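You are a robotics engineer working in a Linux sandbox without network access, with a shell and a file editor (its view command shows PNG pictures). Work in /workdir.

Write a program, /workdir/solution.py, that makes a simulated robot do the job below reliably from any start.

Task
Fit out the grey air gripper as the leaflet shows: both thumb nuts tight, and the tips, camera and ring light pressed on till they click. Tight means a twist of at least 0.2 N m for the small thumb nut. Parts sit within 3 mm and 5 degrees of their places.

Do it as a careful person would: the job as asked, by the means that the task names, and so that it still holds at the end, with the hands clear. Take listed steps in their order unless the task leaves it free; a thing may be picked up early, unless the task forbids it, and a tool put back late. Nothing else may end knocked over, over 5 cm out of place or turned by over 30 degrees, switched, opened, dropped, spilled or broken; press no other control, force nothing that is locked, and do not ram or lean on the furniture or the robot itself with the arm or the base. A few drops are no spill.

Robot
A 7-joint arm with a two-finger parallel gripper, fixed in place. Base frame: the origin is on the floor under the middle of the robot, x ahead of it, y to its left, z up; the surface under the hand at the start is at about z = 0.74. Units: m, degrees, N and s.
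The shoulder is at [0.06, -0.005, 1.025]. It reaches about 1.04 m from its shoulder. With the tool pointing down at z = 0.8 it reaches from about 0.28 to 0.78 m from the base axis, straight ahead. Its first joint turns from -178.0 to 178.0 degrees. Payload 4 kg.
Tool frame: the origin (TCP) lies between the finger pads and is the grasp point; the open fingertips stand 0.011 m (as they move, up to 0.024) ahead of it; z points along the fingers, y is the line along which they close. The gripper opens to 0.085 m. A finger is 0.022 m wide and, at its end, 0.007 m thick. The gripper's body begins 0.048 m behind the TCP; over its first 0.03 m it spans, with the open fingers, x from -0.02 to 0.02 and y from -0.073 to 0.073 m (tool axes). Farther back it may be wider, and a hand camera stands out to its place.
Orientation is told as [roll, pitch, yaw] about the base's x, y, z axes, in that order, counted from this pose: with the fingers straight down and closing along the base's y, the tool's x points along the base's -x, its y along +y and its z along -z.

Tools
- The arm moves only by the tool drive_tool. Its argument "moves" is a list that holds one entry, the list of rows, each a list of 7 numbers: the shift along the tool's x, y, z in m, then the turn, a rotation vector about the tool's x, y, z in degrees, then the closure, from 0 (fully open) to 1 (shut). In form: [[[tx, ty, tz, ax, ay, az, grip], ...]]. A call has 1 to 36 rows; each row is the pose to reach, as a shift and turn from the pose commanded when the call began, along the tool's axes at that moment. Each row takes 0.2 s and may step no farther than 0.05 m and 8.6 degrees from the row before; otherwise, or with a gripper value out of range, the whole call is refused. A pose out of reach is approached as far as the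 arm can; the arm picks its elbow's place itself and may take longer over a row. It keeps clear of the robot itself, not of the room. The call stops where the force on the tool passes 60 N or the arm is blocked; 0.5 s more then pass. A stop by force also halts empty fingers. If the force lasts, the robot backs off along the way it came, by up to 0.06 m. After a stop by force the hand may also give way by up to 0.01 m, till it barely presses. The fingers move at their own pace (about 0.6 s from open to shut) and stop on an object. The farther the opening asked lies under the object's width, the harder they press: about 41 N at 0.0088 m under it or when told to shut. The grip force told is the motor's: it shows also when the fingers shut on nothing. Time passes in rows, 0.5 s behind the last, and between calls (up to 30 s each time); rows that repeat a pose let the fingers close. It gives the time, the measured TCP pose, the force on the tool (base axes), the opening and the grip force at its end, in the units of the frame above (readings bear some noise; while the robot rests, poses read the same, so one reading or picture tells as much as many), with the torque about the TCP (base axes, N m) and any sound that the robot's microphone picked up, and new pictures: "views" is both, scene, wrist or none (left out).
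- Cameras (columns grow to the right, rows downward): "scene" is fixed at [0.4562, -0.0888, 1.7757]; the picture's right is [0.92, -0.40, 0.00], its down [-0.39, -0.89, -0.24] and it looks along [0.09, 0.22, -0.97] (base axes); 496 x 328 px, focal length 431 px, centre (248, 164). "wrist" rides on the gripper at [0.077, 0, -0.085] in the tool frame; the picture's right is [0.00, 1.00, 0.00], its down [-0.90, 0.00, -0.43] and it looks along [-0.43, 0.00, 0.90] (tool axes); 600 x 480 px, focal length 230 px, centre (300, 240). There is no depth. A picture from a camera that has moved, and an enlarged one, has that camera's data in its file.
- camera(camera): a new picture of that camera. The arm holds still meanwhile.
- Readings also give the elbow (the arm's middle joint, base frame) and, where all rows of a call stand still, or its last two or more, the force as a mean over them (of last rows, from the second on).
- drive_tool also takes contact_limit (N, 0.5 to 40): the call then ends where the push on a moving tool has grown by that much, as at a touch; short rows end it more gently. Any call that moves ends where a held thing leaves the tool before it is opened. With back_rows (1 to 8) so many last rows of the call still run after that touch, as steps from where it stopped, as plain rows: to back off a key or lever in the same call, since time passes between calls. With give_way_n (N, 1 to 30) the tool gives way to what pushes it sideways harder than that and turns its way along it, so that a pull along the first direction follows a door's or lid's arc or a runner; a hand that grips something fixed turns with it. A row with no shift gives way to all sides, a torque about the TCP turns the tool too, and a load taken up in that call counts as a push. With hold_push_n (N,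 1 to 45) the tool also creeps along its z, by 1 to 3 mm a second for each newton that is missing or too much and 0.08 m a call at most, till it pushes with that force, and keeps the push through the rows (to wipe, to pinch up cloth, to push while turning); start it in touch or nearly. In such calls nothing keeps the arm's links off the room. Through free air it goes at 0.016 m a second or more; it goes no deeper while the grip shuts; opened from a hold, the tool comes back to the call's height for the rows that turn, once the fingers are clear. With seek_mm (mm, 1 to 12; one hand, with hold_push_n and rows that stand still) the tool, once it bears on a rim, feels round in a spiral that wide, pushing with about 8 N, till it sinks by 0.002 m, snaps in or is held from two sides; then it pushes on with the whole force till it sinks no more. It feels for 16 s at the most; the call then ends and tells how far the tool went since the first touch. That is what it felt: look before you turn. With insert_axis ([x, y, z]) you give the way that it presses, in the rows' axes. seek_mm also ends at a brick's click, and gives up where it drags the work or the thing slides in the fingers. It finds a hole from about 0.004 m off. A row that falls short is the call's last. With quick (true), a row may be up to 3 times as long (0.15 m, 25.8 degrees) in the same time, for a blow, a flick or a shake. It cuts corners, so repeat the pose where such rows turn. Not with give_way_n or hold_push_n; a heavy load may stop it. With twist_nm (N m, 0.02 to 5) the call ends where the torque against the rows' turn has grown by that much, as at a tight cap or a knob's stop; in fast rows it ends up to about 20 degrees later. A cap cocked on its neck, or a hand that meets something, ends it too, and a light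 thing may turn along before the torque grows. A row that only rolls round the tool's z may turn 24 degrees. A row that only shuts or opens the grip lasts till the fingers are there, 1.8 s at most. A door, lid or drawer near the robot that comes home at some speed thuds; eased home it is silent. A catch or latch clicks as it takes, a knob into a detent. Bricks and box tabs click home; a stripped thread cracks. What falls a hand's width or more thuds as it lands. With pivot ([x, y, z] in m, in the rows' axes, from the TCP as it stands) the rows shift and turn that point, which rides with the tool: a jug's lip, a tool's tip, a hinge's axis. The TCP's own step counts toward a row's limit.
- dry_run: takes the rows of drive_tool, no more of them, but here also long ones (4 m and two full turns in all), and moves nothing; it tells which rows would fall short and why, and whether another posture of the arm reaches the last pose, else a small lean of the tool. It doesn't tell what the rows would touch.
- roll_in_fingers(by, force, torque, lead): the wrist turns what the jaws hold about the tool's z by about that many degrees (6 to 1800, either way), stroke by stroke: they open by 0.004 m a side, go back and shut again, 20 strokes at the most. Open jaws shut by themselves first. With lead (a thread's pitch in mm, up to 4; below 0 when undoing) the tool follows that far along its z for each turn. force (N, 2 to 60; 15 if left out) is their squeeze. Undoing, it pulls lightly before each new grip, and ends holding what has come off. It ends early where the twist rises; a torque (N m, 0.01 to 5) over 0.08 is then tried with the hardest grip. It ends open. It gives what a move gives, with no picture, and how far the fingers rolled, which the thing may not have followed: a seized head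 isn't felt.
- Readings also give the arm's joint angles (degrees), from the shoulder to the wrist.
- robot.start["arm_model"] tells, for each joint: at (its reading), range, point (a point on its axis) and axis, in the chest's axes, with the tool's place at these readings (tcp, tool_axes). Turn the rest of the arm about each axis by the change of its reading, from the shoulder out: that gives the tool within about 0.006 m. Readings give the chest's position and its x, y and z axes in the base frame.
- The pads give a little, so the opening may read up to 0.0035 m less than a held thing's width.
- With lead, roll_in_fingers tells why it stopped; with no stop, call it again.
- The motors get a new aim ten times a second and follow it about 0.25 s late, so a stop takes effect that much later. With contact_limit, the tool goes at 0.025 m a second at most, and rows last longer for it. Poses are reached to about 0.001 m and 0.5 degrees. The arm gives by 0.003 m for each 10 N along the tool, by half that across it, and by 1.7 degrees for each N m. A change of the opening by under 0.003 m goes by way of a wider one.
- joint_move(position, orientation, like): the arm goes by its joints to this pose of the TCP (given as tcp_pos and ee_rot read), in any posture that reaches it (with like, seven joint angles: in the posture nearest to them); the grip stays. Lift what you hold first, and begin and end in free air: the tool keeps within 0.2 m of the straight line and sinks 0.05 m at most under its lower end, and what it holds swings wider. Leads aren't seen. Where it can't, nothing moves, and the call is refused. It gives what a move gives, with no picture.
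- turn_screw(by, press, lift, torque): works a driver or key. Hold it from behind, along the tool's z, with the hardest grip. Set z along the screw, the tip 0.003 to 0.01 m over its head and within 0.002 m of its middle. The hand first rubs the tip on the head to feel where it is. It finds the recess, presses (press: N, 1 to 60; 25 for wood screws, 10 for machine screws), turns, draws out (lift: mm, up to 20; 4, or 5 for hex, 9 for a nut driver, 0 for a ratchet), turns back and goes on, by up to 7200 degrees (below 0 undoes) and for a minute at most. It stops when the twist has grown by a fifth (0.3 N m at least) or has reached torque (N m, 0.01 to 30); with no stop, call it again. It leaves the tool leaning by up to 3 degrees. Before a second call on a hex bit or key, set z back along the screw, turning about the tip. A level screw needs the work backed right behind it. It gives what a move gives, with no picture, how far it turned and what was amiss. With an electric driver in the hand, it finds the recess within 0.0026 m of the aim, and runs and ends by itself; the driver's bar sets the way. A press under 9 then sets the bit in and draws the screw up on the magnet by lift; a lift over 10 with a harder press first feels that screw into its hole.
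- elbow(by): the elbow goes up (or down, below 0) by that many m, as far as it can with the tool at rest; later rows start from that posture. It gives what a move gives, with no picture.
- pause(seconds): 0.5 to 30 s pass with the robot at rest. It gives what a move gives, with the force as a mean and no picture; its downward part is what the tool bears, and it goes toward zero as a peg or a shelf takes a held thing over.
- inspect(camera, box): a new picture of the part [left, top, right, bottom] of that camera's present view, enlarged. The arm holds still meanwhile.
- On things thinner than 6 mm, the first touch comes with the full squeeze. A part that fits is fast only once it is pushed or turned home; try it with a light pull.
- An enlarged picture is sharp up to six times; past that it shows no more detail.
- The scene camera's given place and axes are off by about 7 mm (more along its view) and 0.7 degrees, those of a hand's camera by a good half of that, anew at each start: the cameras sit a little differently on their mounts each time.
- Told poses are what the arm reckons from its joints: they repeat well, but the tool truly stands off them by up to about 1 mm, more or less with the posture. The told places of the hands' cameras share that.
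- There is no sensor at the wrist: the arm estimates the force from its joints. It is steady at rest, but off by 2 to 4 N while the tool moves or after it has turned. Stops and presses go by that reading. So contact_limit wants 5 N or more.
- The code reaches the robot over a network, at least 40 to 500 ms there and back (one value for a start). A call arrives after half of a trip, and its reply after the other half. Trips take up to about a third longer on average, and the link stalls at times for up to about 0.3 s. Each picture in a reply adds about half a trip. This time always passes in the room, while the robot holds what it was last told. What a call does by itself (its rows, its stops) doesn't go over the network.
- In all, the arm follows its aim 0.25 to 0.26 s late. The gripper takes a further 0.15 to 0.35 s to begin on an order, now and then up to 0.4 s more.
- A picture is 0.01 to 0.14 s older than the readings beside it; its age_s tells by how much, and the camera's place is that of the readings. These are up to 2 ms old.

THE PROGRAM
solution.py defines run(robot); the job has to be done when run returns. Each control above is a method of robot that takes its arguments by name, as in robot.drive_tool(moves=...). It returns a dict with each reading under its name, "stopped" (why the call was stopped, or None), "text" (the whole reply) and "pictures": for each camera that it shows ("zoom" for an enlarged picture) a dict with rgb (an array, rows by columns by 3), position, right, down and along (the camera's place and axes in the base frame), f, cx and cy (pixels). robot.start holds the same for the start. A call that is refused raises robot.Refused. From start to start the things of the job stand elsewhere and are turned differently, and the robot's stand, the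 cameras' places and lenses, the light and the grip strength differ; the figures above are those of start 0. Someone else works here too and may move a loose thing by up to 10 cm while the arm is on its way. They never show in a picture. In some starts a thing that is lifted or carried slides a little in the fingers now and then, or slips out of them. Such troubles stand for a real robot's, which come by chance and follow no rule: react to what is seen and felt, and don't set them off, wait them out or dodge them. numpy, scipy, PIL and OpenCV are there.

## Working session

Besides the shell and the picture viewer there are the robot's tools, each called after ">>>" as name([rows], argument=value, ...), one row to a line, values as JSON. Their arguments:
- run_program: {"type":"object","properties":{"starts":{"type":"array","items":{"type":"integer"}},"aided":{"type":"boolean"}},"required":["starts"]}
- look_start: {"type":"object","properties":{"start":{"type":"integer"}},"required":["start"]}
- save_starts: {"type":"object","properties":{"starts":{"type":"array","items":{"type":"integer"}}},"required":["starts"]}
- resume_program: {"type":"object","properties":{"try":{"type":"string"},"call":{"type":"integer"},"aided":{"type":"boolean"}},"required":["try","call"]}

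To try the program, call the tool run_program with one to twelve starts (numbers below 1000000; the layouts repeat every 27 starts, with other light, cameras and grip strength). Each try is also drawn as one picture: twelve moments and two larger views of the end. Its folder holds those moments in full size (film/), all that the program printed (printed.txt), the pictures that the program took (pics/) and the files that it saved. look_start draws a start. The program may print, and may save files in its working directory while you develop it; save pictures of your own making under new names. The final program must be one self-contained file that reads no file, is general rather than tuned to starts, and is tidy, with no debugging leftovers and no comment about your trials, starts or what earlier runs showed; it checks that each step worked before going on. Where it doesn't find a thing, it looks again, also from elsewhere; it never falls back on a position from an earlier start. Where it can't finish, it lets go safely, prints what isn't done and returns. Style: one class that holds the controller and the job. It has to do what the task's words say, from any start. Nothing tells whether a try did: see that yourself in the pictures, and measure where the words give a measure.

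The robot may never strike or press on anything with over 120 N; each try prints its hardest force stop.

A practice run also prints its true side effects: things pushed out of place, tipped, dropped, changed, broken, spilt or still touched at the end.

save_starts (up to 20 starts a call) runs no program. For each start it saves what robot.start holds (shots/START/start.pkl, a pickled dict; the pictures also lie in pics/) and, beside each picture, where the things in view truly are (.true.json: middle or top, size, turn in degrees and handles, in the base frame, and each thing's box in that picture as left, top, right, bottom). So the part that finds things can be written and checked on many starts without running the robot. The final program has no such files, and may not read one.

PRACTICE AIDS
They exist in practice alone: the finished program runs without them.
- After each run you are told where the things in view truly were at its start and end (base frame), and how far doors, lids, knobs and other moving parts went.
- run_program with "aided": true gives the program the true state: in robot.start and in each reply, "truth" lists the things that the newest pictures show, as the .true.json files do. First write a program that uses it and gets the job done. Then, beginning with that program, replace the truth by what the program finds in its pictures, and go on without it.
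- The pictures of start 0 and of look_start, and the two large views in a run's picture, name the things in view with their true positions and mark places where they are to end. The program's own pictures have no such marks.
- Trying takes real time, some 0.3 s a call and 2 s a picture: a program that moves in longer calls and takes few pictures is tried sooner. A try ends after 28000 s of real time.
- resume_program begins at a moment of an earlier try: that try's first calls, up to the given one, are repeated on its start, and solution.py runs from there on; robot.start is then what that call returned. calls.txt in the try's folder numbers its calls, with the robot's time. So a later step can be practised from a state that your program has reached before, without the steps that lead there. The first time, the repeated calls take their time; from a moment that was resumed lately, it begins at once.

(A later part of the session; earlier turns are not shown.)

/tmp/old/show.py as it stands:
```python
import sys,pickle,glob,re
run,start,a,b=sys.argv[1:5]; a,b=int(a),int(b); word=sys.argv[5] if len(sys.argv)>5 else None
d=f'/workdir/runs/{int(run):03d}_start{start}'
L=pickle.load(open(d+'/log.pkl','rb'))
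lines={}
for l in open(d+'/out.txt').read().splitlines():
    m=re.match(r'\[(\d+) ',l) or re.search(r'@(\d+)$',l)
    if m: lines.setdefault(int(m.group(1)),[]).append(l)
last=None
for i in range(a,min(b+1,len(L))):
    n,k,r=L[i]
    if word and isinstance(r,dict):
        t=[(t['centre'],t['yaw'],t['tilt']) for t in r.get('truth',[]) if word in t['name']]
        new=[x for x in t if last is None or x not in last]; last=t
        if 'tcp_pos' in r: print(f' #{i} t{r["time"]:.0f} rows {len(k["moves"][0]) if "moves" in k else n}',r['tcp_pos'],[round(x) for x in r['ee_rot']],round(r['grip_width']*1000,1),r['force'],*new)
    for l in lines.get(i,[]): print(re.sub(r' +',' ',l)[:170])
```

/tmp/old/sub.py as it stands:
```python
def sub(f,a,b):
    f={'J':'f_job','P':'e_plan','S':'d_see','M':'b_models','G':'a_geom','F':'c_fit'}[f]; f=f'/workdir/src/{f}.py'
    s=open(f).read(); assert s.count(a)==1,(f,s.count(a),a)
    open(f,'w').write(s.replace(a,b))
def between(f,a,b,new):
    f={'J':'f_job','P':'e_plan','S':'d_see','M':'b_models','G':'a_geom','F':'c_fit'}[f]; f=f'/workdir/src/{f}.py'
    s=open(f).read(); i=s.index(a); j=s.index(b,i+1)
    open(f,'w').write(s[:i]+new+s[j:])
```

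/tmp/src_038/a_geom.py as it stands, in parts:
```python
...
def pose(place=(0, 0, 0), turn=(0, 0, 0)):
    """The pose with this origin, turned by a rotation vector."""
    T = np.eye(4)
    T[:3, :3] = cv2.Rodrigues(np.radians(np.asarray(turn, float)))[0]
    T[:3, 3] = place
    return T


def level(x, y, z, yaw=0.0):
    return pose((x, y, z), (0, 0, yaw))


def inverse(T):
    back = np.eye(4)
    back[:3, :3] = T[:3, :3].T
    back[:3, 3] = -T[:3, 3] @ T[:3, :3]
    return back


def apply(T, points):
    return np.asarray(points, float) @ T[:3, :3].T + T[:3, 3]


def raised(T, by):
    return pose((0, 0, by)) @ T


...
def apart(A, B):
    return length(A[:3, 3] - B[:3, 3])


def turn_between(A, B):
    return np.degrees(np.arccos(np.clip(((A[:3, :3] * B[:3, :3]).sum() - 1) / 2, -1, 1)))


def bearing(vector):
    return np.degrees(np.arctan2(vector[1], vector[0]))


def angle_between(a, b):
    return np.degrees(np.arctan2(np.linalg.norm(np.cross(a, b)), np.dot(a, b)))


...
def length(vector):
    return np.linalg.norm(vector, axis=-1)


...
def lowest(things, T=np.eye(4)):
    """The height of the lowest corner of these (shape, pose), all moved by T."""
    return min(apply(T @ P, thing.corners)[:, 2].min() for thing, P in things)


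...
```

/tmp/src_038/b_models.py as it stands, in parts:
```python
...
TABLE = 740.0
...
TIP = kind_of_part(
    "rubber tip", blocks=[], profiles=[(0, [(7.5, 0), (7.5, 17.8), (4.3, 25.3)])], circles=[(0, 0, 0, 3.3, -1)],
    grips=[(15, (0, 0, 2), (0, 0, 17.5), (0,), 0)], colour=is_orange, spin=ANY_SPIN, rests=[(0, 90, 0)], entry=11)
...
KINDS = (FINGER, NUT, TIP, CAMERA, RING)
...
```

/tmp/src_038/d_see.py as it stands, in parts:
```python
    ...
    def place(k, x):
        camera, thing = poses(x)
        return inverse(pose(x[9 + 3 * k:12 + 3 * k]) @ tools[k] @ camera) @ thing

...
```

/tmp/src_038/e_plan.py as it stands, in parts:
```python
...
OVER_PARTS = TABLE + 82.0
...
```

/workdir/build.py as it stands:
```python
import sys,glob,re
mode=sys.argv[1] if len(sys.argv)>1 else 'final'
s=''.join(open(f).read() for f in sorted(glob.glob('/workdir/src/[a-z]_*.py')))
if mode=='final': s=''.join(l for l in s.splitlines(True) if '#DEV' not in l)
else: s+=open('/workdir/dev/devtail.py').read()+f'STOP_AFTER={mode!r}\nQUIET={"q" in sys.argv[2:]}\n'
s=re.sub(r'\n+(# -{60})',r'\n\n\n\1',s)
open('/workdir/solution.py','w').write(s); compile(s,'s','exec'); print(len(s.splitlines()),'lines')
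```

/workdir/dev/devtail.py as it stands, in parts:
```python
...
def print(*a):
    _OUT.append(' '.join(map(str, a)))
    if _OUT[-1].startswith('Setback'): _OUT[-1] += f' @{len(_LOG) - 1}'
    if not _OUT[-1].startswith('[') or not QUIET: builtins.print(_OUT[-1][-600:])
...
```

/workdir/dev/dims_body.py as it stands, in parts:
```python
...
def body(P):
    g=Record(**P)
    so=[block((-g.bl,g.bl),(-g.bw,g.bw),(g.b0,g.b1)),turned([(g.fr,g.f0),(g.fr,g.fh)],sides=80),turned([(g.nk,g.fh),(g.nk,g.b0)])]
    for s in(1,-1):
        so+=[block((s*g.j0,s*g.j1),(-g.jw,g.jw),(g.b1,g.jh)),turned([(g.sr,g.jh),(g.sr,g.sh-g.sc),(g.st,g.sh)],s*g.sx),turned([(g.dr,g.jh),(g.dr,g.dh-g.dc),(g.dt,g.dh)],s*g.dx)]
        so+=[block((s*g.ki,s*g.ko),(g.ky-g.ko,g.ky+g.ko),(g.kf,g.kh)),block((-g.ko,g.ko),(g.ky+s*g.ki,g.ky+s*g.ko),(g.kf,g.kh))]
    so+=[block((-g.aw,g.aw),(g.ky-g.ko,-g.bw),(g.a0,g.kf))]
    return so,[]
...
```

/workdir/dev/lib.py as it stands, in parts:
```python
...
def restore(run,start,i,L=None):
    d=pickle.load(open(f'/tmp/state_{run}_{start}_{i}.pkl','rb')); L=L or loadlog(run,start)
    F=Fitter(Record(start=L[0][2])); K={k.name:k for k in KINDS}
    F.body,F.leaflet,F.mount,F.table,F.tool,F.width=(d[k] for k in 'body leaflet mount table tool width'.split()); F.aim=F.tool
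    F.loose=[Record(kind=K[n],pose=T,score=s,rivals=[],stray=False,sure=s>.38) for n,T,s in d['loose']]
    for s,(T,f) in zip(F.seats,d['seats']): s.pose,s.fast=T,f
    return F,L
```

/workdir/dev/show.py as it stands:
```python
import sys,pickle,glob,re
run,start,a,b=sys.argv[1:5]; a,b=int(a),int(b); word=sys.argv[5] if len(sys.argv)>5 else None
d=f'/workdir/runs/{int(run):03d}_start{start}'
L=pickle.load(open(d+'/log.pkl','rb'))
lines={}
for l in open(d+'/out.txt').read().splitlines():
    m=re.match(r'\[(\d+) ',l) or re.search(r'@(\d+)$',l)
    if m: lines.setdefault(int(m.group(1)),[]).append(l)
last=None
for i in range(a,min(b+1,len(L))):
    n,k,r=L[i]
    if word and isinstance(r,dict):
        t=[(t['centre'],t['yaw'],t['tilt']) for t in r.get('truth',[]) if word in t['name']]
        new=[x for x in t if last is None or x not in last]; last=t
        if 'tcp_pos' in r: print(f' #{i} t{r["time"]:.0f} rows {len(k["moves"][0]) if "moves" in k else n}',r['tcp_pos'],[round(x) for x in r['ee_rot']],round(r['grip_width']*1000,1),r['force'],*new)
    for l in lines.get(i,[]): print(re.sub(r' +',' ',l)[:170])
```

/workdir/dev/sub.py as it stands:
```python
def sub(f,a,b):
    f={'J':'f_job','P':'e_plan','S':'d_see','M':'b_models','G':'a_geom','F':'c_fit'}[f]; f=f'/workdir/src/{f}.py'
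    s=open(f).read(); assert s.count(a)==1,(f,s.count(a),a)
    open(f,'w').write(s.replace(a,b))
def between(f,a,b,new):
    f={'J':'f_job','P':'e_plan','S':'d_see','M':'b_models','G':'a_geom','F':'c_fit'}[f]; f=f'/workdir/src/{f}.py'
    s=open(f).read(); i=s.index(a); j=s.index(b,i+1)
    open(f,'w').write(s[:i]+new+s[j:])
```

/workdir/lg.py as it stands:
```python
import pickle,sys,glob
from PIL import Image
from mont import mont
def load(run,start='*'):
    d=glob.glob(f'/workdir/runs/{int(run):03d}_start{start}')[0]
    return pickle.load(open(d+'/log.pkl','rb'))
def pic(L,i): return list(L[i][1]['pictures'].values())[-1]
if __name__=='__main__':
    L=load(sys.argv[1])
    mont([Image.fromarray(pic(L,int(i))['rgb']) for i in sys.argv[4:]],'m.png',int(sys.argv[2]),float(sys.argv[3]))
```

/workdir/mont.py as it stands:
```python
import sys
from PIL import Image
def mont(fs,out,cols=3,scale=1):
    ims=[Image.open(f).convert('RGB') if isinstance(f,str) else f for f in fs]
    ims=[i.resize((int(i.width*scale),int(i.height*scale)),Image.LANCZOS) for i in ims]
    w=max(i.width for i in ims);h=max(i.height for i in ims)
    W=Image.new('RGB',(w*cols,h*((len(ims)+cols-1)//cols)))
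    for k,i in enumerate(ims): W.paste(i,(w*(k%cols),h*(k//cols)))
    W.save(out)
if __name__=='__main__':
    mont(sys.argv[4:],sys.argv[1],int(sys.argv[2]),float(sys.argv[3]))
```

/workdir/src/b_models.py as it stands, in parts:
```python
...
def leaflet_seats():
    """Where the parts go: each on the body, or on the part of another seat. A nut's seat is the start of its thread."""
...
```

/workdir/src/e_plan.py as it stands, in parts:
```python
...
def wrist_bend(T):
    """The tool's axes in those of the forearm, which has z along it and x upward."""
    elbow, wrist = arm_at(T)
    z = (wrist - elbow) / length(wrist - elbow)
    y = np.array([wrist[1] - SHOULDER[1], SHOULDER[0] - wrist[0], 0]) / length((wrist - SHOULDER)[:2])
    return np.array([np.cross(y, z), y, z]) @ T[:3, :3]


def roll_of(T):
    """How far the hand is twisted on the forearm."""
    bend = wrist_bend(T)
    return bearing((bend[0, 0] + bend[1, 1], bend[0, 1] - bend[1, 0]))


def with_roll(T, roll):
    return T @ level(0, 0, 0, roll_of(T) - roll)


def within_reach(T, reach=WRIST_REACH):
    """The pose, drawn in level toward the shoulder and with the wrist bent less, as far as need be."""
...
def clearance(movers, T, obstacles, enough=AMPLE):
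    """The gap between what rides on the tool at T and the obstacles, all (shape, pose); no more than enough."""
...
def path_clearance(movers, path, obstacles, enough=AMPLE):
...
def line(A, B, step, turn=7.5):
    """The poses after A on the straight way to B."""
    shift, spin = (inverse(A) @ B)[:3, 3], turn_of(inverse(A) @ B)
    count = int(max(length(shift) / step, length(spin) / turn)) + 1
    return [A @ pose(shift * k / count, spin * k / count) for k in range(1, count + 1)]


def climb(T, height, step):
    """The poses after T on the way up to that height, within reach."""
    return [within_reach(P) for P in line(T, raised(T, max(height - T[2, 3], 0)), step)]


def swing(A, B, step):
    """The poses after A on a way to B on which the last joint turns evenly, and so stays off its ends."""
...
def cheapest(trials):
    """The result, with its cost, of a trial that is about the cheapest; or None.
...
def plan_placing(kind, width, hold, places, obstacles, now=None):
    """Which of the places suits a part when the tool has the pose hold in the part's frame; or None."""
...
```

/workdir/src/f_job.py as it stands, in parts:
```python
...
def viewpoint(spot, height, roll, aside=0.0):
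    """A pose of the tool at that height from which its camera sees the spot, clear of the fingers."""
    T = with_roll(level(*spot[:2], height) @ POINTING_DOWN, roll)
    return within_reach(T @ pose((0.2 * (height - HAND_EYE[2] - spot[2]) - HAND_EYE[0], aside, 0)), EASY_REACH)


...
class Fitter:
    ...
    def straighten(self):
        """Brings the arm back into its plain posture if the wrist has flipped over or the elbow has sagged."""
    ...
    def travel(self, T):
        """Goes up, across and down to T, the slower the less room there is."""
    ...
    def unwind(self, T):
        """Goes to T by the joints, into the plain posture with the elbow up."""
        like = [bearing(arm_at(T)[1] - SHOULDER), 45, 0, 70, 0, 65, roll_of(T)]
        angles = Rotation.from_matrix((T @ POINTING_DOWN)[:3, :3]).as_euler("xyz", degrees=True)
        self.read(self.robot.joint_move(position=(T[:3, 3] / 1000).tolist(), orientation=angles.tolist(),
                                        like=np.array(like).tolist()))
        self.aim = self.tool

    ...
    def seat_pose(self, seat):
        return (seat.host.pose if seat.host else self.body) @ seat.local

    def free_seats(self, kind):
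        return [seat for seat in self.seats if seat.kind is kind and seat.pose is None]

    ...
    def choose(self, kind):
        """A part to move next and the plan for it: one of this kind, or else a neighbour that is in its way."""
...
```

```bash
cd /workdir/dev && export OMP_NUM_THREADS=1 OPENBLAS_NUM_THREADS=1 && grep -n "swing(\|crossing(" ../src/*.py; python - <<'E'
from sub import *
between('P','def swing(A, B, step):','def cheapest(','''def swing(A, B, bulge):
    """The poses of a way from A to B on which the last joint turns evenly, and so stays off its ends."""
    axis, shift = np.cross(A[:3, 2], B[:3, 2]), (B - A)[:3, 3]
    lean = axis / max(length(axis), 1e-9) * angle_between(A[:3, 2], B[:3, 2])
    aside = apply(level(0, 0, 0, bearing(shift)), (0, bulge, 0))
    rolls = roll_of(A), roll_of(B)
    count = int(max(length(shift + 3 * aside) / 38, turn_between(A, B) / 8)) + 1
    while True:
        path = []
        for share in np.linspace(0, 1, count + 1):
            T = pose(turn=lean * share) @ A
            T[:3, 3] = A[:3, 3] + share * shift + np.sin(np.pi * share) * aside
            path.append(with_roll(within_reach(T), np.interp(share, (0, 1), rolls)))
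        worst = max(map(turn_between, path, path[1:]))
        if worst < 8.2 or count > 150:
            return path
        count = int(count * worst / 8) + 1


def crossing(path, floor, movers, obstacles):
    """The path with each pose lifted from the floor height, by gentle slopes, till there is room to spare."""
    room = np.clip(apart(path[0], path[-1]) + 2 * turn_between(path[0], path[-1]), 1.2, 18)
    needs = np.array([max(T[2, 3] + OVER_PARTS - lowest(movers, T), floor) for T in path])
    needs[[0, -1]] = np.maximum(needs[[0, -1]], (path[0][2, 3], path[-1][2, 3]))
    rows = np.arange(len(path))
    while True:
        heights = (needs - 25 * np.maximum(abs(rows - rows[:, None]) - 1, 0)).max(1)
        lifted = [within_reach(raised(T, height - T[2, 3])) for T, height in zip(path, heights)]
        blocked = [clearance(movers, T, obstacles, room) < room for T in lifted]
        if not any(blocked):
            return lifted
        needs[blocked] = heights[blocked] + 15


''')
between('J','    def travel(self, T):','    def unwind(','''    def travel(self, T):
        """Goes up, across and down to T, the slower the less room there is. A part is carried low, round things."""
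        if wrist_bend(self.tool)[0, 2] < -0.3:
            self.straighten()
        riders, obstacles = self.riders(), self.obstacles()
        floor = (min if self.held else max)(self.aim[2, 3], T[2, 3])

        def route(bulge):
            path = crossing(swing(self.aim, T, bulge), floor, riders, obstacles)
            return max(P[2, 3] for P in path) + 0.2 * abs(bulge), path

        def leg(end, top):
            room = path_clearance(riders, climb(end, top[2, 3], 15), obstacles, 12)
            return climb(end, top[2, 3], np.clip(3 * room, 10, 35)) if top[2, 3] > end[2, 3] + 1 else [end]

        _, across = min(map(route, (0, 50, -50, 100, -100, 150, -150) if self.held else [0]), key=first)
        up, down = leg(self.aim, across[0]), leg(T, across[-1])
        across = [P for A, B in zip(up[-1:] + across[1:], across[1:]) for P in line(A, B, 48, 8.4)]
        self.follow(up + up[-1:] * (len(up) > 1) + across)
        if apart(down[-1], T) > 1:
            self.follow(down[-2::-1] + [T])

''')
E
cat > t3.py <<'E'
from lib import *
import lib
K={k.name:k for k in KINDS}
out=pickle.load(open('layouts2.pkl','rb'))
F,L=restore(38,24,159)
F.straighten=lambda:None
def follow(path):
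    for A,B in zip([F.aim]+path,path): assert apart(A,B)<50 and turn_between(A,B)<8.6
    rec.extend(path); F.aim=F.tool=path[-1]
F.follow=follow
for i in eval(sys.argv[1]):
    F.body,F.leaflet,ps=out[i]; F.seats=leaflet_seats(); F.loose=[Record(kind=K[n],pose=T,score=1,stray=False,sure=True) for n,T in ps]
    F.aim=F.tool=viewpoint(F.body[:3,3],TABLE+300,0)
    for kind in [s.kind for s in F.seats]:
        if i==24 and kind is TIP: continue
        F.walled_in=lambda:[]
        part,plan=F.choose(kind); F.loose=[p for p in F.loose if p is not part]
        pl=plan_placing(kind,plan.hold.width,plan.hold.pose,plan.places,F.obstacles(),plan.tool)
        F.held=Record(kind=kind,width=plan.hold.width,pose=inverse(plan.hold.pose)); F.width=plan.hold.width
        F.aim=F.tool=A=within_reach(raised(pose(plan.leaving.sidestep)@plan.tool,30)); rec=[]; t=time.time(); F.travel(pl.hover); t=time.time()-t
        fine=[P for a,b in zip(rec,rec[1:]) for P in line(a,b,5)]
        print(i,kind.name,'%.1fs'%t,(inverse(F.body)@A)[:2,3].round(),(inverse(F.body)@pl.hover)[:2,3].round(),'gap %.0f'%path_clearance(F.riders(),fine,F.obstacles(),20),[round(lowest(F.riders(),T)-TABLE) for T in rec],flush=True)
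        F.held=None
        seat=pl.place.seat or F.free_seats(kind)[0]; seat.pose=F.seat_pose(seat)
E
python t3.py "[21,0]" > /tmp/a0 & python t3.py "[22,3]" > /tmp/a1; wait; cat /tmp/a0 /tmp/a1
```

```text
../src/e_plan.py:118:def swing(A, B, step):
../src/e_plan.py:136:def crossing(A, B, movers, obstacles):
../src/e_plan.py:142:        if all(clearance(movers, T, obstacles, room) >= room for T in swing(start, end, 15)):
../src/f_job.py:123:        height = crossing(self.aim, T, riders, obstacles)
../src/f_job.py:132:        self.follow(up + up[-1:] * (len(up) > 1) + swing(up[-1], down[-1], 35 if self.held else 45))
21 finger 0.2s [132. -44.] [-18.  -0.] gap 11 [59, 86, 112, 112, 112, 97, 97, 97, 109, 134, 134]
21 finger 0.3s [-285.  -15.] [24.  0.] gap 18 [58, 82, 82, 82, 104, 129, 154, 179, 179, 194, 194, 194, 164, 134]
21 thumb nut 0.2s [ 96. -93.] [66.  0.] gap 16 [66, 99, 99, 124, 124, 134, 134]
21 thumb nut 0.2s [ 162. -281.] [-68.   1.] gap 18 [58, 82, 82, 82, 82, 82, 82, 82, 82, 82, 82, 82, 84, 109, 134, 134]
21 rubber tip 0.1s [ -46. -106.] [-22.   0.] gap 16 [62, 90, 119, 119, 144, 169, 169, 179, 179]
21 rubber tip 0.1s [-189. -188.] [22.  0.] gap 18 [58, 82, 82, 82, 82, 82, 82, 82, 104, 129, 154, 179, 179]
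21 camera 0.4s [-342.   32.] [  0. -67.] gap 19 [58, 82, 82, 82, 82, 82, 82, 82, 82, 82, 82, 82, 84, 84]
21 ring light 0.1s [314.  45.] [292.  -3.] gap 20 [59, 84, 84, 84, 84, 84, 84, 83, 83, 82, 82, 82, 83, 82, 82, 82, 83, 83, 84, 84, 83, 82, 82, 58, 33]
0 finger 0.1s [  33. -115.] [ -56. -215.] gap 6 [49, 65, 81, 97, 97, 97, 97, 97, 82, 82, 82, 61, 39]
0 finger 0.3s [-234.   29.] [-22.   0.] gap 18 [58, 82, 82, 82, 82, 82, 82, 82, 82, 82, 82, 82, 82, 102, 127, 142, 142, 144, 144, 144, 144, 139, 139, 139, 134]
0 thumb nut 0.2s [-137. -110.] [-66.   0.] gap 15 [58, 82, 82, 99, 124, 124, 134, 134]
0 thumb nut 0.2s [-213.  -86.] [66.  0.] gap 18 [58, 82, 82, 82, 104, 129, 154, 179, 179, 179, 179, 179, 156, 134]
0 rubber tip 0.2s [89. 66.] [22.  2.] gap 18 [62, 90, 119, 119, 144, 169, 194, 194, 194, 179]
0 rubber tip 0.1s [244. -32.] [-22.   0.] gap 11 [57, 82, 82, 82, 82, 97, 119, 144, 169, 194, 194, 194, 179]
0 camera 0.2s [-293. -206.] [ -0. -67.] gap 18 [58, 82, 82, 82, 82, 82, 82, 82, 82, 82, 84, 84]
0 ring light 0.2s [261.  29.] [  0. -62.] gap 12 [58, 82, 82, 82, 82, 82, 82, 82, 82, 103, 128, 128]
22 finger 0.1s [ 95. -81.] [22.  0.] gap 18 [59, 86, 112, 112, 112, 114, 139, 139, 139, 139, 134]
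22 finger 0.4s [ -30. -213.] [-22.   0.] gap 15 [58, 82, 82, 82, 82, 97, 97, 97, 97, 112, 112, 112, 114, 139, 139, 149, 149, 149, 134]
22 thumb nut 0.3s [-1. 67.] [-68.   3.] gap 11 [49, 66, 82, 82, 82, 99, 124, 149, 164, 164, 134]
22 thumb nut 0.1s [177.  13.] [66.  0.] gap 17 [66, 99, 99, 124, 124, 149, 149, 134]
22 rubber tip 0.1s [  60. -226.] [22.  0.] gap 18 [57, 82, 82, 82, 82, 82, 104, 129, 154, 179, 179]
22 rubber tip 0.0s [-277. -207.] [-22.   0.] gap 18 [58, 82, 82, 82, 82, 82, 82, 82, 104, 129, 154, 179, 179]
22 camera 0.4s [-162.  -29.] [  0. -67.] gap 18 [58, 82, 82, 82, 82, 82, 82, 82, 84, 84]
22 ring light 0.3s [398.   2.] [ -1. -64.] gap 11 [58, 82, 82, 82, 82, 82, 82, 82, 82, 82, 82, 82, 103, 128, 128]
3 finger 0.1s [  27. -107.] [22. -0.] gap 15 [65, 97, 97, 97, 109, 134, 134]
3 finger 0.1s [-402.  -11.] [-22.   0.] gap 18 [57, 82, 82, 82, 82, 82, 82, 82, 82, 82, 82, 82, 89, 114, 139, 139, 139, 139, 134]
3 thumb nut 0.2s [-84. -68.] [-68.  -1.] gap 14 [55, 77, 99, 99, 124, 149, 149, 149, 134]
3 thumb nut 0.3s [-166.  113.] [66.  0.] gap 16 [58, 82, 82, 82, 82, 82, 82, 82, 82, 82, 84, 109, 134, 134]
3 rubber tip 0.1s [67. 75.] [22.  2.] gap 18 [62, 90, 119, 119, 144, 169, 194, 194, 194, 179]
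3 rubber tip 0.1s [-101. -216.] [-22.   2.] gap 18 [58, 82, 82, 82, 82, 94, 119, 144, 169, 194, 194, 179]
3 camera 0.2s [-300. -107.] [  0. -67.] gap 18 [58, 82, 82, 82, 82, 82, 82, 82, 82, 82, 84, 84]
3 ring light 0.1s [  10. -195.] [  0. -62.] gap 9 [58, 82, 82, 82, 82, 103, 128, 128]
```

```bash
cd /workdir/dev && export OMP_NUM_THREADS=1 OPENBLAS_NUM_THREADS=1 && python - <<'E'
from sub import *
sub('P','path[0], path[-1]), 1.2, 18)','path[0], path[-1]), 1.2, 16)')
sub('P','heights[blocked] + 15','heights[blocked] + 8')
sub('J','+ 0.2 * abs(bulge)','+ 0.12 * abs(bulge)')
E
python t3.py "[0]" > /tmp/a0 & python t3.py "[22]" > /tmp/a1; wait; cat /tmp/a0 /tmp/a1; cd .. && python build.py full q
```

```text
0 finger 0.2s [  33. -115.] [ -56. -215.] gap 6 [49, 66, 82, 82, 82, 82, 82, 82, 82, 82, 61, 39]
0 finger 0.4s [-234.   29.] [-22.   0.] gap 16 [58, 82, 82, 82, 82, 82, 82, 82, 82, 82, 82, 82, 82, 89, 114, 132, 132, 140, 140, 140, 133, 133, 133, 134, 134]
0 thumb nut 0.2s [-137. -110.] [-66.   0.] gap 13 [58, 82, 82, 92, 117, 117, 134, 134]
0 thumb nut 0.4s [-213.  -86.] [66.  0.] gap 16 [58, 82, 82, 82, 82, 82, 82, 82, 82, 82, 82, 82, 82, 92, 117, 142, 142, 142, 134]
0 rubber tip 0.4s [89. 66.] [22.  2.] gap 16 [62, 91, 120, 120, 145, 170, 170, 179, 179]
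0 rubber tip 0.1s [244. -32.] [-22.   0.] gap 12 [58, 82, 82, 82, 82, 82, 82, 82, 82, 82, 104, 129, 154, 179, 179]
0 camera 0.2s [-293. -206.] [ -0. -67.] gap 18 [58, 82, 82, 82, 82, 82, 82, 82, 82, 82, 84, 84]
0 ring light 0.4s [261.  29.] [  0. -62.] gap 12 [58, 82, 82, 82, 82, 82, 82, 82, 82, 103, 128, 128]
22 finger 0.2s [ 95. -81.] [22.  0.] gap 17 [57, 82, 106, 106, 116, 116, 133, 133, 133, 134, 134]
22 finger 0.5s [ -30. -213.] [-22.   0.] gap 17 [58, 82, 82, 82, 82, 82, 82, 82, 82, 106, 106, 108, 133, 133, 133, 133, 134, 134]
22 thumb nut 0.6s [-1. 67.] [-68.   3.] gap 11 [49, 66, 82, 82, 82, 83, 108, 133, 158, 158, 134]
22 thumb nut 0.1s [177.  13.] [66.  0.] gap 14 [58, 82, 82, 84, 109, 134, 134]
22 rubber tip 0.0s [  60. -226.] [22.  0.] gap 18 [57, 82, 82, 82, 82, 82, 104, 129, 154, 179, 179]
22 rubber tip 0.1s [-277. -207.] [-22.   0.] gap 18 [58, 82, 82, 82, 82, 82, 82, 82, 104, 129, 154, 179, 179]
22 camera 0.5s [-162.  -29.] [  0. -67.] gap 18 [58, 82, 82, 82, 82, 82, 82, 82, 84, 84]
22 ring light 0.3s [398.   2.] [ -1. -64.] gap 11 [58, 82, 82, 82, 82, 82, 82, 82, 82, 82, 82, 82, 103, 128, 128]
1920 lines
```

>>> run_program(starts=[51,78,105,93,49,76,48,75,32,37,41,47])

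```text
start 51: the program ran to its end; ended at 703 s after 258 calls; force stops 0; side effects: none; picture: runs/040_start51/film.png
truly, at the start (base frame, m): gripper finger middle [0.266, -0.515, 0.773], turned 127.0 degrees; gripper finger middle [0.114, -0.515, 0.773], turned -155.0 degrees; small thumb nut middle [0.382, -0.523, 0.747], turned -24.0 degrees; small thumb nut middle [0.263, -0.615, 0.747], turned 54.0 degrees; rubber tip middle [0.047, -0.573, 0.753], turned -9.0 degrees; small camera middle [0.388, -0.639, 0.767], turned -100.0 degrees; ring light middle [-0.036, -0.659, 0.746], turned 66.0 degrees
truly, at the end (base frame, m): gripper finger middle [0.198, -0.65, 0.868], turned 0.0 degrees; gripper finger middle [0.102, -0.65, 0.868], turned 179.0 degrees; small thumb nut middle [0.084, -0.65, 0.85], turned -18.0 degrees; rubber tip middle [0.172, -0.65, 0.903], turned -90.0 degrees; small thumb nut middle [0.216, -0.65, 0.85], turned 41.0 degrees; rubber tip middle [0.128, -0.651, 0.903], turned -46.0 degrees; small camera middle [0.15, -0.588, 0.823], turned -90.0 degrees; ring light middle [0.15, -0.588, 0.842], turned 65.0 degrees; leaflet middle [0.252, -0.878, 0.873], turned 168.0 degrees
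Setback: the arm was stopped: stopped in row 4: the held thing left the tool; the commanded pose is now the measured one @27
Setback: the fingers missed the rubber tip @172
The air gripper is fitted out.

start 78: the program ran to its end; ended at 725 s after 251 calls; force stops 0; side effects: none; picture: runs/040_start78/film.png
truly, at the start (base frame, m): gripper finger middle [0.266, -0.515, 0.773], turned 127.0 degrees; gripper finger middle [0.114, -0.515, 0.773], turned -155.0 degrees; small thumb nut middle [0.382, -0.523, 0.747], turned -24.0 degrees; small thumb nut middle [0.263, -0.615, 0.747], turned 54.0 degrees; rubber tip middle [0.047, -0.573, 0.753], turned -9.0 degrees; small camera middle [0.388, -0.639, 0.767], turned -100.0 degrees; ring light middle [-0.036, -0.659, 0.746], turned 66.0 degrees
truly, at the end (base frame, m): gripper finger middle [0.198, -0.65, 0.868], turned 1.0 degrees; gripper finger middle [0.102, -0.65, 0.868], turned 179.0 degrees; small thumb nut middle [0.084, -0.65, 0.85], turned -15.0 degrees; rubber tip middle [0.172, -0.651, 0.903], turned -93.0 degrees; small thumb nut middle [0.216, -0.65, 0.85], turned 36.0 degrees; rubber tip middle [0.128, -0.65, 0.903], turned -17.0 degrees; small camera middle [0.15, -0.588, 0.823], turned -90.0 degrees; ring light middle [0.15, -0.588, 0.842], turned 64.0 degrees; leaflet middle [0.252, -0.878, 0.873], turned 168.0 degrees
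Setback: the arm was stopped: stopped in row 4: the held thing left the tool; the commanded pose is now the measured one @32
The air gripper is fitted out.

start 105: the program ran to its end; ended at 704 s after 257 calls; force stops 0; side effects: none; picture: runs/040_start105/film.png
truly, at the start (base frame, m): gripper finger middle [0.266, -0.515, 0.773], turned 127.0 degrees; gripper finger middle [0.114, -0.515, 0.773], turned -155.0 degrees; small thumb nut middle [0.382, -0.523, 0.747], turned -24.0 degrees; small thumb nut middle [0.263, -0.615, 0.747], turned 54.0 degrees; rubber tip middle [0.047, -0.573, 0.753], turned -9.0 degrees; small camera middle [0.388, -0.639, 0.767], turned -100.0 degrees; ring light middle [-0.036, -0.659, 0.746], turned 66.0 degrees
truly, at the end (base frame, m): gripper finger middle [0.198, -0.65, 0.868], turned 0.0 degrees; gripper finger middle [0.102, -0.65, 0.868], turned -180.0 degrees; small thumb nut middle [0.084, -0.65, 0.85], turned -16.0 degrees; rubber tip middle [0.172, -0.65, 0.903], turned -112.0 degrees; small thumb nut middle [0.216, -0.65, 0.85], turned 39.0 degrees; rubber tip middle [0.128, -0.65, 0.903], turned -10.0 degrees; small camera middle [0.15, -0.588, 0.823], turned -90.0 degrees; ring light middle [0.15, -0.588, 0.842], turned 67.0 degrees; leaflet middle [0.252, -0.878, 0.873], turned 168.0 degrees
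Setback: the arm was stopped: stopped in row 4: the held thing left the tool; the commanded pose is now the measured one @27
The air gripper is fitted out.

start 93: the program ran to its end; ended at 772 s after 309 calls; force stops 0; side effects: none; picture: runs/040_start93/film.png
truly, at the start (base frame, m): gripper finger middle [0.506, 0.064, 0.773], turned 77.0 degrees; gripper finger middle [0.671, -0.272, 0.773], turned -50.0 degrees; small thumb nut middle [0.64, 0.115, 0.747], turned 160.0 degrees; rubber tip middle [0.551, 0.142, 0.753], turned 66.0 degrees; rubber tip middle [0.742, -0.307, 0.753], turned -69.0 degrees; small camera middle [0.51, 0.246, 0.767], turned 23.0 degrees; ring light middle [0.656, -0.157, 0.746], turned -154.0 degrees
truly, at the end (base frame, m): gripper finger middle [0.7, 0.048, 0.868], turned 91.0 degrees; gripper finger middle [0.7, -0.047, 0.868], turned -91.0 degrees; small thumb nut middle [0.7, 0.066, 0.85], turned 141.0 degrees; rubber tip middle [0.7, 0.022, 0.903], turned 66.0 degrees; small thumb nut middle [0.7, -0.066, 0.85], turned -52.0 degrees; rubber tip middle [0.7, -0.021, 0.903], turned -13.0 degrees; small camera middle [0.638, 0.0, 0.823], turned 0.0 degrees; ring light middle [0.638, 0.0, 0.842], turned -162.0 degrees; leaflet middle [0.956, -0.088, 0.873], turned -87.0 degrees
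The air gripper is fitted out.

start 49: the program ran to its end; ended at 657 s after 296 calls; force stops 0; side effects: none; picture: runs/040_start49/film.png
truly, at the start (base frame, m): gripper finger middle [0.46, -0.031, 0.773], turned -25.0 degrees; gripper finger middle [0.591, -0.161, 0.773], turned -36.0 degrees; small thumb nut middle [0.714, -0.06, 0.747], turned 137.0 degrees; rubber tip middle [0.443, 0.226, 0.753], turned 80.0 degrees; small thumb nut middle [0.663, -0.227, 0.747], turned 80.0 degrees; rubber tip middle [0.424, -0.11, 0.753], turned 43.0 degrees; small camera middle [0.626, 0.115, 0.767], turned -147.0 degrees; ring light middle [0.654, -0.447, 0.746], turned -59.0 degrees
truly, at the end (base frame, m): gripper finger middle [0.65, -0.001, 0.868], turned 90.0 degrees; gripper finger middle [0.65, -0.098, 0.868], turned -90.0 degrees; small thumb nut middle [0.65, 0.016, 0.85], turned 145.0 degrees; rubber tip middle [0.65, -0.027, 0.903], turned 80.0 degrees; small thumb nut middle [0.65, -0.116, 0.85], turned 84.0 degrees; rubber tip middle [0.65, -0.071, 0.903], turned 55.0 degrees; small camera middle [0.588, -0.05, 0.823], turned -90.0 degrees; ring light middle [0.588, -0.05, 0.842], turned -58.0 degrees; leaflet middle [0.866, 0.016, 0.873], turned -94.0 degrees
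The air gripper is fitted out.

start 76: the program ran to its end; ended at 643 s after 296 calls; force stops 0; side effects: none; picture: runs/040_start76/film.png
truly, at the start (base frame, m): gripper finger middle [0.46, -0.031, 0.773], turned -25.0 degrees; gripper finger middle [0.591, -0.161, 0.773], turned -36.0 degrees; small thumb nut middle [0.714, -0.06, 0.747], turned 137.0 degrees; rubber tip middle [0.443, 0.226, 0.753], turned 80.0 degrees; small thumb nut middle [0.663, -0.227, 0.747], turned 80.0 degrees; rubber tip middle [0.424, -0.11, 0.753], turned 43.0 degrees; small camera middle [0.626, 0.115, 0.767], turned -147.0 degrees; ring light middle [0.654, -0.447, 0.746], turned -59.0 degrees
truly, at the end (base frame, m): gripper finger middle [0.65, -0.002, 0.868], turned 91.0 degrees; gripper finger middle [0.65, -0.098, 0.868], turned -90.0 degrees; small thumb nut middle [0.65, 0.016, 0.85], turned 133.0 degrees; rubber tip middle [0.651, -0.028, 0.903], turned 82.0 degrees; small thumb nut middle [0.65, -0.116, 0.85], turned 92.0 degrees; rubber tip middle [0.65, -0.072, 0.903], turned 56.0 degrees; small camera middle [0.588, -0.05, 0.823], turned -90.0 degrees; ring light middle [0.588, -0.05, 0.842], turned -55.0 degrees; leaflet middle [0.866, 0.016, 0.873], turned -94.0 degrees
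Setback: the fingers missed the rubber tip @209
The air gripper is fitted out.

start 48: the program ran to its end; ended at 658 s after 309 calls; force stops 0; side effects: none; picture: runs/040_start48/film.png
truly, at the start (base frame, m): gripper finger middle [0.613, 0.427, 0.773], turned -156.0 degrees; gripper finger middle [0.616, 0.069, 0.773], turned 95.0 degrees; small thumb nut middle [0.557, 0.054, 0.747], turned -95.0 degrees; rubber tip middle [0.462, 0.338, 0.753], turned 99.0 degrees; small thumb nut middle [0.369, -0.014, 0.747], turned -139.0 degrees; rubber tip middle [0.544, 0.196, 0.753], turned 35.0 degrees; small camera middle [0.686, 0.496, 0.767], turned -144.0 degrees; ring light middle [0.7, -0.158, 0.746], turned 45.0 degrees
truly, at the end (base frame, m): gripper finger middle [0.65, 0.103, 0.868], turned -89.0 degrees; gripper finger middle [0.65, 0.198, 0.868], turned 91.0 degrees; small thumb nut middle [0.65, 0.084, 0.85], turned -115.0 degrees; rubber tip middle [0.649, 0.128, 0.903], turned 103.0 degrees; small thumb nut middle [0.65, 0.216, 0.85], turned -145.0 degrees; rubber tip middle [0.65, 0.172, 0.903], turned 35.0 degrees; small camera middle [0.588, 0.15, 0.823], turned -89.0 degrees; ring light middle [0.588, 0.15, 0.842], turned 44.0 degrees; leaflet middle [0.854, 0.179, 0.873], turned -78.0 degrees
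Setback: the camera slipped @246
The air gripper is fitted out.

start 75: the program ran to its end; ended at 597 s after 234 calls; force stops 0; side effects: none; picture: runs/040_start75/film.png
truly, at the start (base frame, m): gripper finger middle [0.613, 0.427, 0.773], turned -156.0 degrees; gripper finger middle [0.616, 0.069, 0.773], turned 95.0 degrees; small thumb nut middle [0.557, 0.054, 0.747], turned -95.0 degrees; rubber tip middle [0.462, 0.338, 0.753], turned 99.0 degrees; small thumb nut middle [0.369, -0.014, 0.747], turned -139.0 degrees; rubber tip middle [0.544, 0.196, 0.753], turned 35.0 degrees; small camera middle [0.686, 0.496, 0.767], turned -144.0 degrees; ring light middle [0.7, -0.158, 0.746], turned 45.0 degrees
truly, at the end (base frame, m): gripper finger middle [0.65, 0.102, 0.868], turned -90.0 degrees; gripper finger middle [0.65, 0.198, 0.868], turned 90.0 degrees; small thumb nut middle [0.65, 0.084, 0.85], turned -114.0 degrees; rubber tip middle [0.65, 0.128, 0.903], turned 104.0 degrees; small thumb nut middle [0.65, 0.216, 0.85], turned -145.0 degrees; rubber tip middle [0.65, 0.172, 0.903], turned 35.0 degrees; small camera middle [0.588, 0.15, 0.823], turned -180.0 degrees; ring light middle [0.588, 0.15, 0.842], turned 47.0 degrees; leaflet middle [0.854, 0.179, 0.873], turned -78.0 degrees
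Setback: the fingers missed the camera @186
The air gripper is fitted out.

start 32: the program ran to its end; ended at 682 s after 326 calls; force stops 0; side effects: none; picture: runs/040_start32/film.png
truly, at the start (base frame, m): gripper finger middle [0.789, 0.313, 0.773], turned -4.0 degrees; gripper finger middle [0.643, -0.355, 0.773], turned -38.0 degrees; small thumb nut middle [0.548, 0.061, 0.747], turned -173.0 degrees; rubber tip middle [0.595, 0.289, 0.753], turned 89.0 degrees; small thumb nut middle [0.557, -0.061, 0.747], turned 152.0 degrees; rubber tip middle [0.653, -0.119, 0.753], turned 30.0 degrees; small camera middle [0.631, -0.038, 0.767], turned 67.0 degrees; ring light middle [0.769, -0.171, 0.746], turned -105.0 degrees
truly, at the end (base frame, m): gripper finger middle [0.7, -0.048, 0.868], turned -90.0 degrees; gripper finger middle [0.7, 0.048, 0.868], turned 91.0 degrees; small thumb nut middle [0.7, 0.066, 0.85], turned 175.0 degrees; rubber tip middle [0.701, 0.022, 0.903], turned 93.0 degrees; small thumb nut middle [0.7, -0.066, 0.85], turned 128.0 degrees; rubber tip middle [0.7, -0.022, 0.903], turned 31.0 degrees; small camera middle [0.638, 0.0, 0.823], turned -180.0 degrees; ring light middle [0.638, 0.0, 0.842], turned -105.0 degrees; leaflet middle [0.979, -0.085, 0.873], turned -80.0 degrees
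Setback: the fingers missed the thumb nut @145
The air gripper is fitted out.

start 37: the program ran to its end; ended at 653 s after 267 calls; force stops 0; side effects: none; picture: runs/040_start37/film.png
truly, at the start (base frame, m): gripper finger middle [0.593, 0.041, 0.773], turned -11.0 degrees; gripper finger middle [0.674, -0.024, 0.773], turned 105.0 degrees; small thumb nut middle [0.75, 0.294, 0.747], turned -66.0 degrees; rubber tip middle [0.655, 0.224, 0.753], turned -74.0 degrees; small thumb nut middle [0.629, 0.148, 0.747], turned 31.0 degrees; rubber tip middle [0.776, -0.209, 0.753], turned -103.0 degrees; small camera middle [0.535, 0.187, 0.767], turned -62.0 degrees; ring light middle [0.469, -0.09, 0.746], turned -46.0 degrees
truly, at the end (base frame, m): gripper finger middle [0.7, 0.052, 0.868], turned -91.0 degrees; gripper finger middle [0.7, 0.148, 0.868], turned 91.0 degrees; small thumb nut middle [0.7, 0.034, 0.85], turned -104.0 degrees; rubber tip middle [0.701, 0.122, 0.903], turned -74.0 degrees; small thumb nut middle [0.7, 0.166, 0.85], turned 6.0 degrees; rubber tip middle [0.7, 0.078, 0.903], turned -105.0 degrees; small camera middle [0.638, 0.1, 0.823], turned 0.0 degrees; ring light middle [0.638, 0.1, 0.842], turned -45.0 degrees; leaflet middle [0.967, -0.024, 0.873], turned -106.0 degrees
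Setback: the thumb nut slipped @107
The air gripper is fitted out.

start 41: the program ran to its end; ended at 613 s after 296 calls; force stops 0; side effects: none; picture: runs/040_start41/film.png
truly, at the start (base frame, m): gripper finger middle [0.464, 0.252, 0.773], turned 123.0 degrees; gripper finger middle [0.545, 0.188, 0.773], turned 159.0 degrees; small thumb nut middle [0.538, 0.128, 0.747], turned -18.0 degrees; rubber tip middle [0.523, 0.249, 0.753], turned 114.0 degrees; small thumb nut middle [0.696, 0.034, 0.747], turned -28.0 degrees; rubber tip middle [0.62, 0.035, 0.753], turned -95.0 degrees; small camera middle [0.636, 0.402, 0.767], turned -75.0 degrees; ring light middle [0.448, -0.109, 0.746], turned 161.0 degrees
truly, at the end (base frame, m): gripper finger middle [0.65, 0.199, 0.868], turned 90.0 degrees; gripper finger middle [0.65, 0.102, 0.868], turned -91.0 degrees; small thumb nut middle [0.65, 0.084, 0.85], turned -6.0 degrees; rubber tip middle [0.65, 0.173, 0.903], turned 113.0 degrees; small thumb nut middle [0.65, 0.216, 0.85], turned -47.0 degrees; rubber tip middle [0.651, 0.128, 0.903], turned 159.0 degrees; small camera middle [0.588, 0.15, 0.823], turned -90.0 degrees; ring light middle [0.588, 0.15, 0.842], turned 166.0 degrees; leaflet middle [0.931, 0.11, 0.873], turned -90.0 degrees
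Setback: the fingers missed the ring light @267
The air gripper is fitted out.

start 47: the program ran to its end; ended at 599 s after 275 calls; force stops 0; side effects: none; picture: runs/040_start47/film.png
truly, at the start (base frame, m): gripper finger middle [0.674, -0.041, 0.773], turned 29.0 degrees; gripper finger middle [0.73, 0.157, 0.773], turned 44.0 degrees; small thumb nut middle [0.578, -0.116, 0.747], turned -116.0 degrees; rubber tip middle [0.532, 0.188, 0.753], turned 142.0 degrees; small thumb nut middle [0.382, 0.082, 0.747], turned -96.0 degrees; small camera middle [0.609, 0.159, 0.767], turned 159.0 degrees; ring light middle [0.416, -0.29, 0.746], turned 132.0 degrees
truly, at the end (base frame, m): gripper finger middle [0.6, 0.048, 0.868], turned 90.0 degrees; gripper finger middle [0.6, -0.048, 0.868], turned -90.0 degrees; small thumb nut middle [0.6, -0.066, 0.85], turned -132.0 degrees; rubber tip middle [0.6, -0.022, 0.903], turned 140.0 degrees; small thumb nut middle [0.6, 0.066, 0.85], turned -119.0 degrees; rubber tip middle [0.6, 0.022, 0.903], turned -107.0 degrees; small camera middle [0.538, 0.0, 0.823], turned -179.0 degrees; ring light middle [0.538, 0.0, 0.842], turned 134.0 degrees; leaflet middle [0.909, -0.086, 0.873], turned -85.0 degrees
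The air gripper is fitted out.
```

```bash
cd /workdir; sed -n 13,32p runs/040_start51/out.txt | cut -c1-220; sed -n 13,30p runs/040_start78/out.txt | cut -c1-220; for s in 51 76 75 32 41; do grep -B4 -A2 "missed" runs/040_start$s/out.txt | cut -c1-170; echo; done; cd dev; python show.py 40 51 22 30
```

```text
[17 22s] pick rubber tip [ 219.58 -680.76  740.  ] cost 30.90 w None lean 70.00 roll 35.03 room 3.72 [24.89 13.23 13.26] [-11.72 -14.16   0.  ] SHOVE
[21 59s]   part [ 219.66 -682.33  740.  ] [ 0.    0.   -6.22] 0.88 (0.92, 0.87)
[21 59s]   rival [ 219.66 -682.33  740.  ] [ 0.    0.   -6.22] 0.88
[24 70s]   shoved [-0.35  0.29 -0.39] [0.3, -2.1, 1.3] None
[25 73s] pick rubber tip [ 207.59 -696.2   740.  ] cost 9.85 w 15 lean 7.85 roll -6.98 room 3.79 [-1.96 -0.59 17.86] [-10.   0.   3.] REGRASP
[27 98s]    ! ['stopped in row 4: the held thing left the tool; the commanded pose is now the measured one']
Setback: the arm was stopped: stopped in row 4: the held thing left the tool; the commanded pose is now the measured one @27
[30 103s] pick rubber tip [ 207.59 -696.2   740.  ] cost 9.84 w 15 lean 7.85 roll -6.98 room 3.79 [-1.96 -0.59 17.86] [-10.   0.   3.] REGRASP
[35 127s]   part [ 206.99 -690.08  740.  ] [0.   0.   0.18] 0.97 (0.82, 1.0)
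[35 127s] pick rubber tip [ 206.99 -690.08  740.  ] cost 23.49 w 15 lean 8.69 roll -16.35 room 2.27 [-2.02 -1.03 17.83] [-28.74  -6.25   3.  ] REGRASP
[39 153s]   part [ 206.79 -690.15  740.  ] [ 0.    0.   -2.82] 0.86 (0.87, 1.0)
[39 153s]   rival [ 206.79 -690.15  740.  ] [ 0.    0.   -2.12] 0.86
[42 160s]   grip 15.20 [ 0.03 -0.14  0.48] [-1.8, 1.2, 0.9]
[46 169s]   held [0.56 0.13 0.06] [ 0.    2.76 -0.  ] 0.72
[48 173s]   lower [ 0.28 -0.38 -0.06] [0.8, 2.3, -0.5] True 0
[51 177s] pick finger [ 113.77 -515.5   740.  ] cost 0.55 w 16 lean 0.00 roll -74.53 room 6.00 [0. 0. 3.] [0. 0. 3.] direct
[54 181s]   part [ 113.64 -515.1   740.  ] [  -0.     -0.   -155.62] 0.99 (0.8, 0.95)
[58 189s]   grip 16.00 [ 0.08  0.06 -0.11] [0.4, -0.7, -3.6]
[61 194s]   held [0.93 0.71 0.25] [-0.   -0.04 -0.  ] 0.74
[61 194s]   held slid [0.42 0.7  1.24] 0.74
[26 75s]   part [ 218.96 -682.24  740.  ] [0.   0.   1.26] 0.90 (0.91, 0.93)
[26 75s]   rival [ 218.96 -682.25  740.  ] [0.   0.   0.01] 0.91
[29 88s]   shoved [ 0.56 -0.09 -0.19] [0.9, 0.5, 0.3] None
[30 91s] pick rubber tip [ 207.79 -696.5   740.  ] cost 7.72 w 15 lean 7.96 roll -5.00 room 5.55 [0. 0. 3.] [0. 0. 3.] REGRASP
[32 114s]    ! ['stopped in row 4: the held thing left the tool; the commanded pose is now the measured one']
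Setback: the arm was stopped: stopped in row 4: the held thing left the tool; the commanded pose is now the measured one @32
[35 119s] pick rubber tip [ 207.79 -696.5   740.  ] cost 7.71 w 15 lean 7.96 roll -5.00 room 5.55 [0. 0. 3.] [0. 0. 3.] REGRASP
[40 143s]   part [ 206.63 -690.94  740.  ] [ 0.    0.   -2.27] 0.97 (0.85, 0.99)
[40 143s] pick rubber tip [ 206.63 -690.94  740.  ] cost 12.48 w 15 lean 8.05 roll -9.52 room 2.69 [-6.62 -2.26 52.51] [-8.66 -5.    3.  ] REGRASP
[44 162s]   part [ 207.01 -690.78  740.  ] [0.   0.   1.95] 0.99 (0.86, 1.0)
[47 172s]   grip 14.80 [0.85 0.11 0.7 ] [-1.2, -0.5, 2.1]
[51 180s]   held [1.07 1.01 0.21] [-0.    0.44 -0.  ] 0.84
[51 180s]   held slid [0.18 1.01 1.2 ] 0.84
[53 184s]   lower [ 0.32  0.06 -1.37] [0.7, 0.3, 1.6] True 0
[56 189s] pick finger [ 157.4  -521.07  740.  ] cost 0.45 w 16 lean 0.00 roll 40.54 room 6.00 [0. 0. 3.] [0. 0. 3.] direct
[59 193s]   part [ 156.7  -522.77  740.  ] [  0.     0.   -42.16] 0.10 True
[59 193s]   rival [ 104.39 -520.13  740.  ] [  -0.     -0.   -154.47] 0.07
[59 193s] pick finger [ 114.33 -515.9   740.  ] cost 0.57 w 16 lean 0.00 roll 105.63 room 6.00 [0. 0. 3.] [0. 0. 3.] direct
[162 558s] pick rubber tip [  46.73 -572.15  740.  ] cost 1.61 w 15 lean 0.00 roll 76.78 room 6.00 [0. 0. 3.] [0. 0. 3.] direct
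[167 564s]   part [  47.83 -573.13  740.  ] [0.   0.   1.02] 0.90 (0.94, 0.96)
[167 564s]   rival [  47.83 -573.13  740.  ] [0.   0.   0.32] 0.90
[170 571s]   grip 0.00 [-0.73  0.83  0.43] [-1.0, -1.6, -0.1]
Setback: the fingers missed the rubber tip @172
[178 582s] pick rubber tip [ 113.58 -554.95  740.  ] cost 1.90 w 15 lean 7.00 roll 25.19 room 6.00 [0. 0. 3.] [0. 0. 3.] direct
[183 590s]   part [ 114.65 -555.91  740.  ] [0.   0.   0.18] 0.94 (0.91, 0.96)

[199 488s]   nut left -1.31 True
[199 488s] pick rubber tip [ 423.85 -110.66  740.  ] cost 1.50 w 15 lean 0.00 roll -103.64 room 6.00 [0. 0. 3.] [0. 0. 3.] direct
[204 494s]   part [ 423.78 -110.56  740.  ] [0.   0.   0.25] 0.95 (0.93, 0.99)
[207 501s]   grip 0.00 [-0.28 -0.34  0.23] [0.0, -0.8, -0.3]
Setback: the fingers missed the rubber tip @209
[215 513s] pick rubber tip [ 470.24 -160.57  740.  ] cost 1.36 w 15 lean 0.00 roll -98.30 room 6.00 [0. 0. 3.] [0. 0. 3.] direct
[220 520s]   part [ 469.34 -161.63  740.  ] [0.   0.   0.22] 0.94 (0.93, 0.98)

[176 496s] pick camera [685.47 496.61 740.  ] cost 3.79 w 29 lean 15.00 roll -2.17 room 6.00 [0. 0. 3.] [0. 0. 3.] direct
[180 502s]   part [686.12 496.1  740.  ] [ 0.    0.   36.44] 0.92 (0.89, 0.79)
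[180 502s]   rival [686.11 496.11 740.  ] [ 0.    0.   36.44] 0.93
[184 510s]   grip 0.00 [0.13 0.5  0.13] [0.0, -0.4, -1.2]
Setback: the fingers missed the camera @186
[194 527s] pick camera [632.88 438.31 740.  ] cost 2.81 w 29 lean 15.00 roll 6.37 room 6.00 [0. 0. 3.] [0. 0. 3.] direct
[199 536s]   part [634.33 437.76 740.  ] [ 0.    0.   42.81] 0.92 (0.87, 0.82)

[135 293s]   nut left -1.09 True
[135 293s] pick thumb nut [546.72  61.38 740.  ] cost 0.48 w 26 lean 0.00 roll -111.15 room 6.00 [0. 0. 3.] [0. 0. 3.] direct
[139 298s]   part [547.57  60.79 740.  ] [0.   0.   1.85] 0.99 (0.91, 0.93)
[143 306s]   grip 0.00 [0.23 0.91 0.77] [0.6, -1.3, -1.1]
Setback: the fingers missed the thumb nut @145
[151 317s] pick thumb nut [542.3  117.25 740.  ] cost 0.27 w 26 lean 0.00 roll -103.28 room 6.00 [0. 0. 3.] [0. 0. 3.] direct
[156 324s]   part [542.34 117.18 740.  ] [ 0.    0.   -0.66] 1.00 (0.91, 0.93)

[257 555s]   seated [-0.05  0.18  0.  ] 0.15 0.99
[257 555s] pick ring light [ 448.66 -108.44  740.  ] cost 0.57 w 44 lean 0.00 roll 17.92 room 6.00 [0. 0. 3.] [0. 0. 3.] direct
[261 560s]   part [ 448.37 -108.26  740.  ] [ 0.    0.   -0.79] 0.98 (0.94, 0.77)
[265 568s]   grip 0.00 [ 0.13 -0.64  0.06] [0.2, -0.3, -0.8]
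Setback: the fingers missed the ring light @267
[273 579s] pick ring light [511.14 -76.91 740.  ] cost 0.49 w 44 lean 0.00 roll 10.54 room 6.00 [0. 0. 3.] [0. 0. 3.] direct
[278 585s]   part [511.97 -76.54 740.  ] [0.   0.   2.63] 0.98 (0.93, 0.76)

[24 70s] shoved [-0.35 0.29 -0.39] [0.3, -2.1, 1.3] None
[25 73s] pick rubber tip [ 207.59 -696.2 740. ] cost 9.85 w 15 lean 7.85 roll -6.98 room 3.79 [-1.96 -0.59 17.86] [-10. 0. 3.] REGRASP
[27 98s] ! ['stopped in row 4: the held thing left the tool; the commanded pose is now the measured one']
Setback: the arm was stopped: stopped in row 4: the held thing left the tool; the commanded pose is now the measured one @27
[30 103s] pick rubber tip [ 207.59 -696.2 740. ] cost 9.84 w 15 lean 7.85 roll -6.98 room 3.79 [-1.96 -0.59 17.86] [-10. 0. 3.] REGRASP
```

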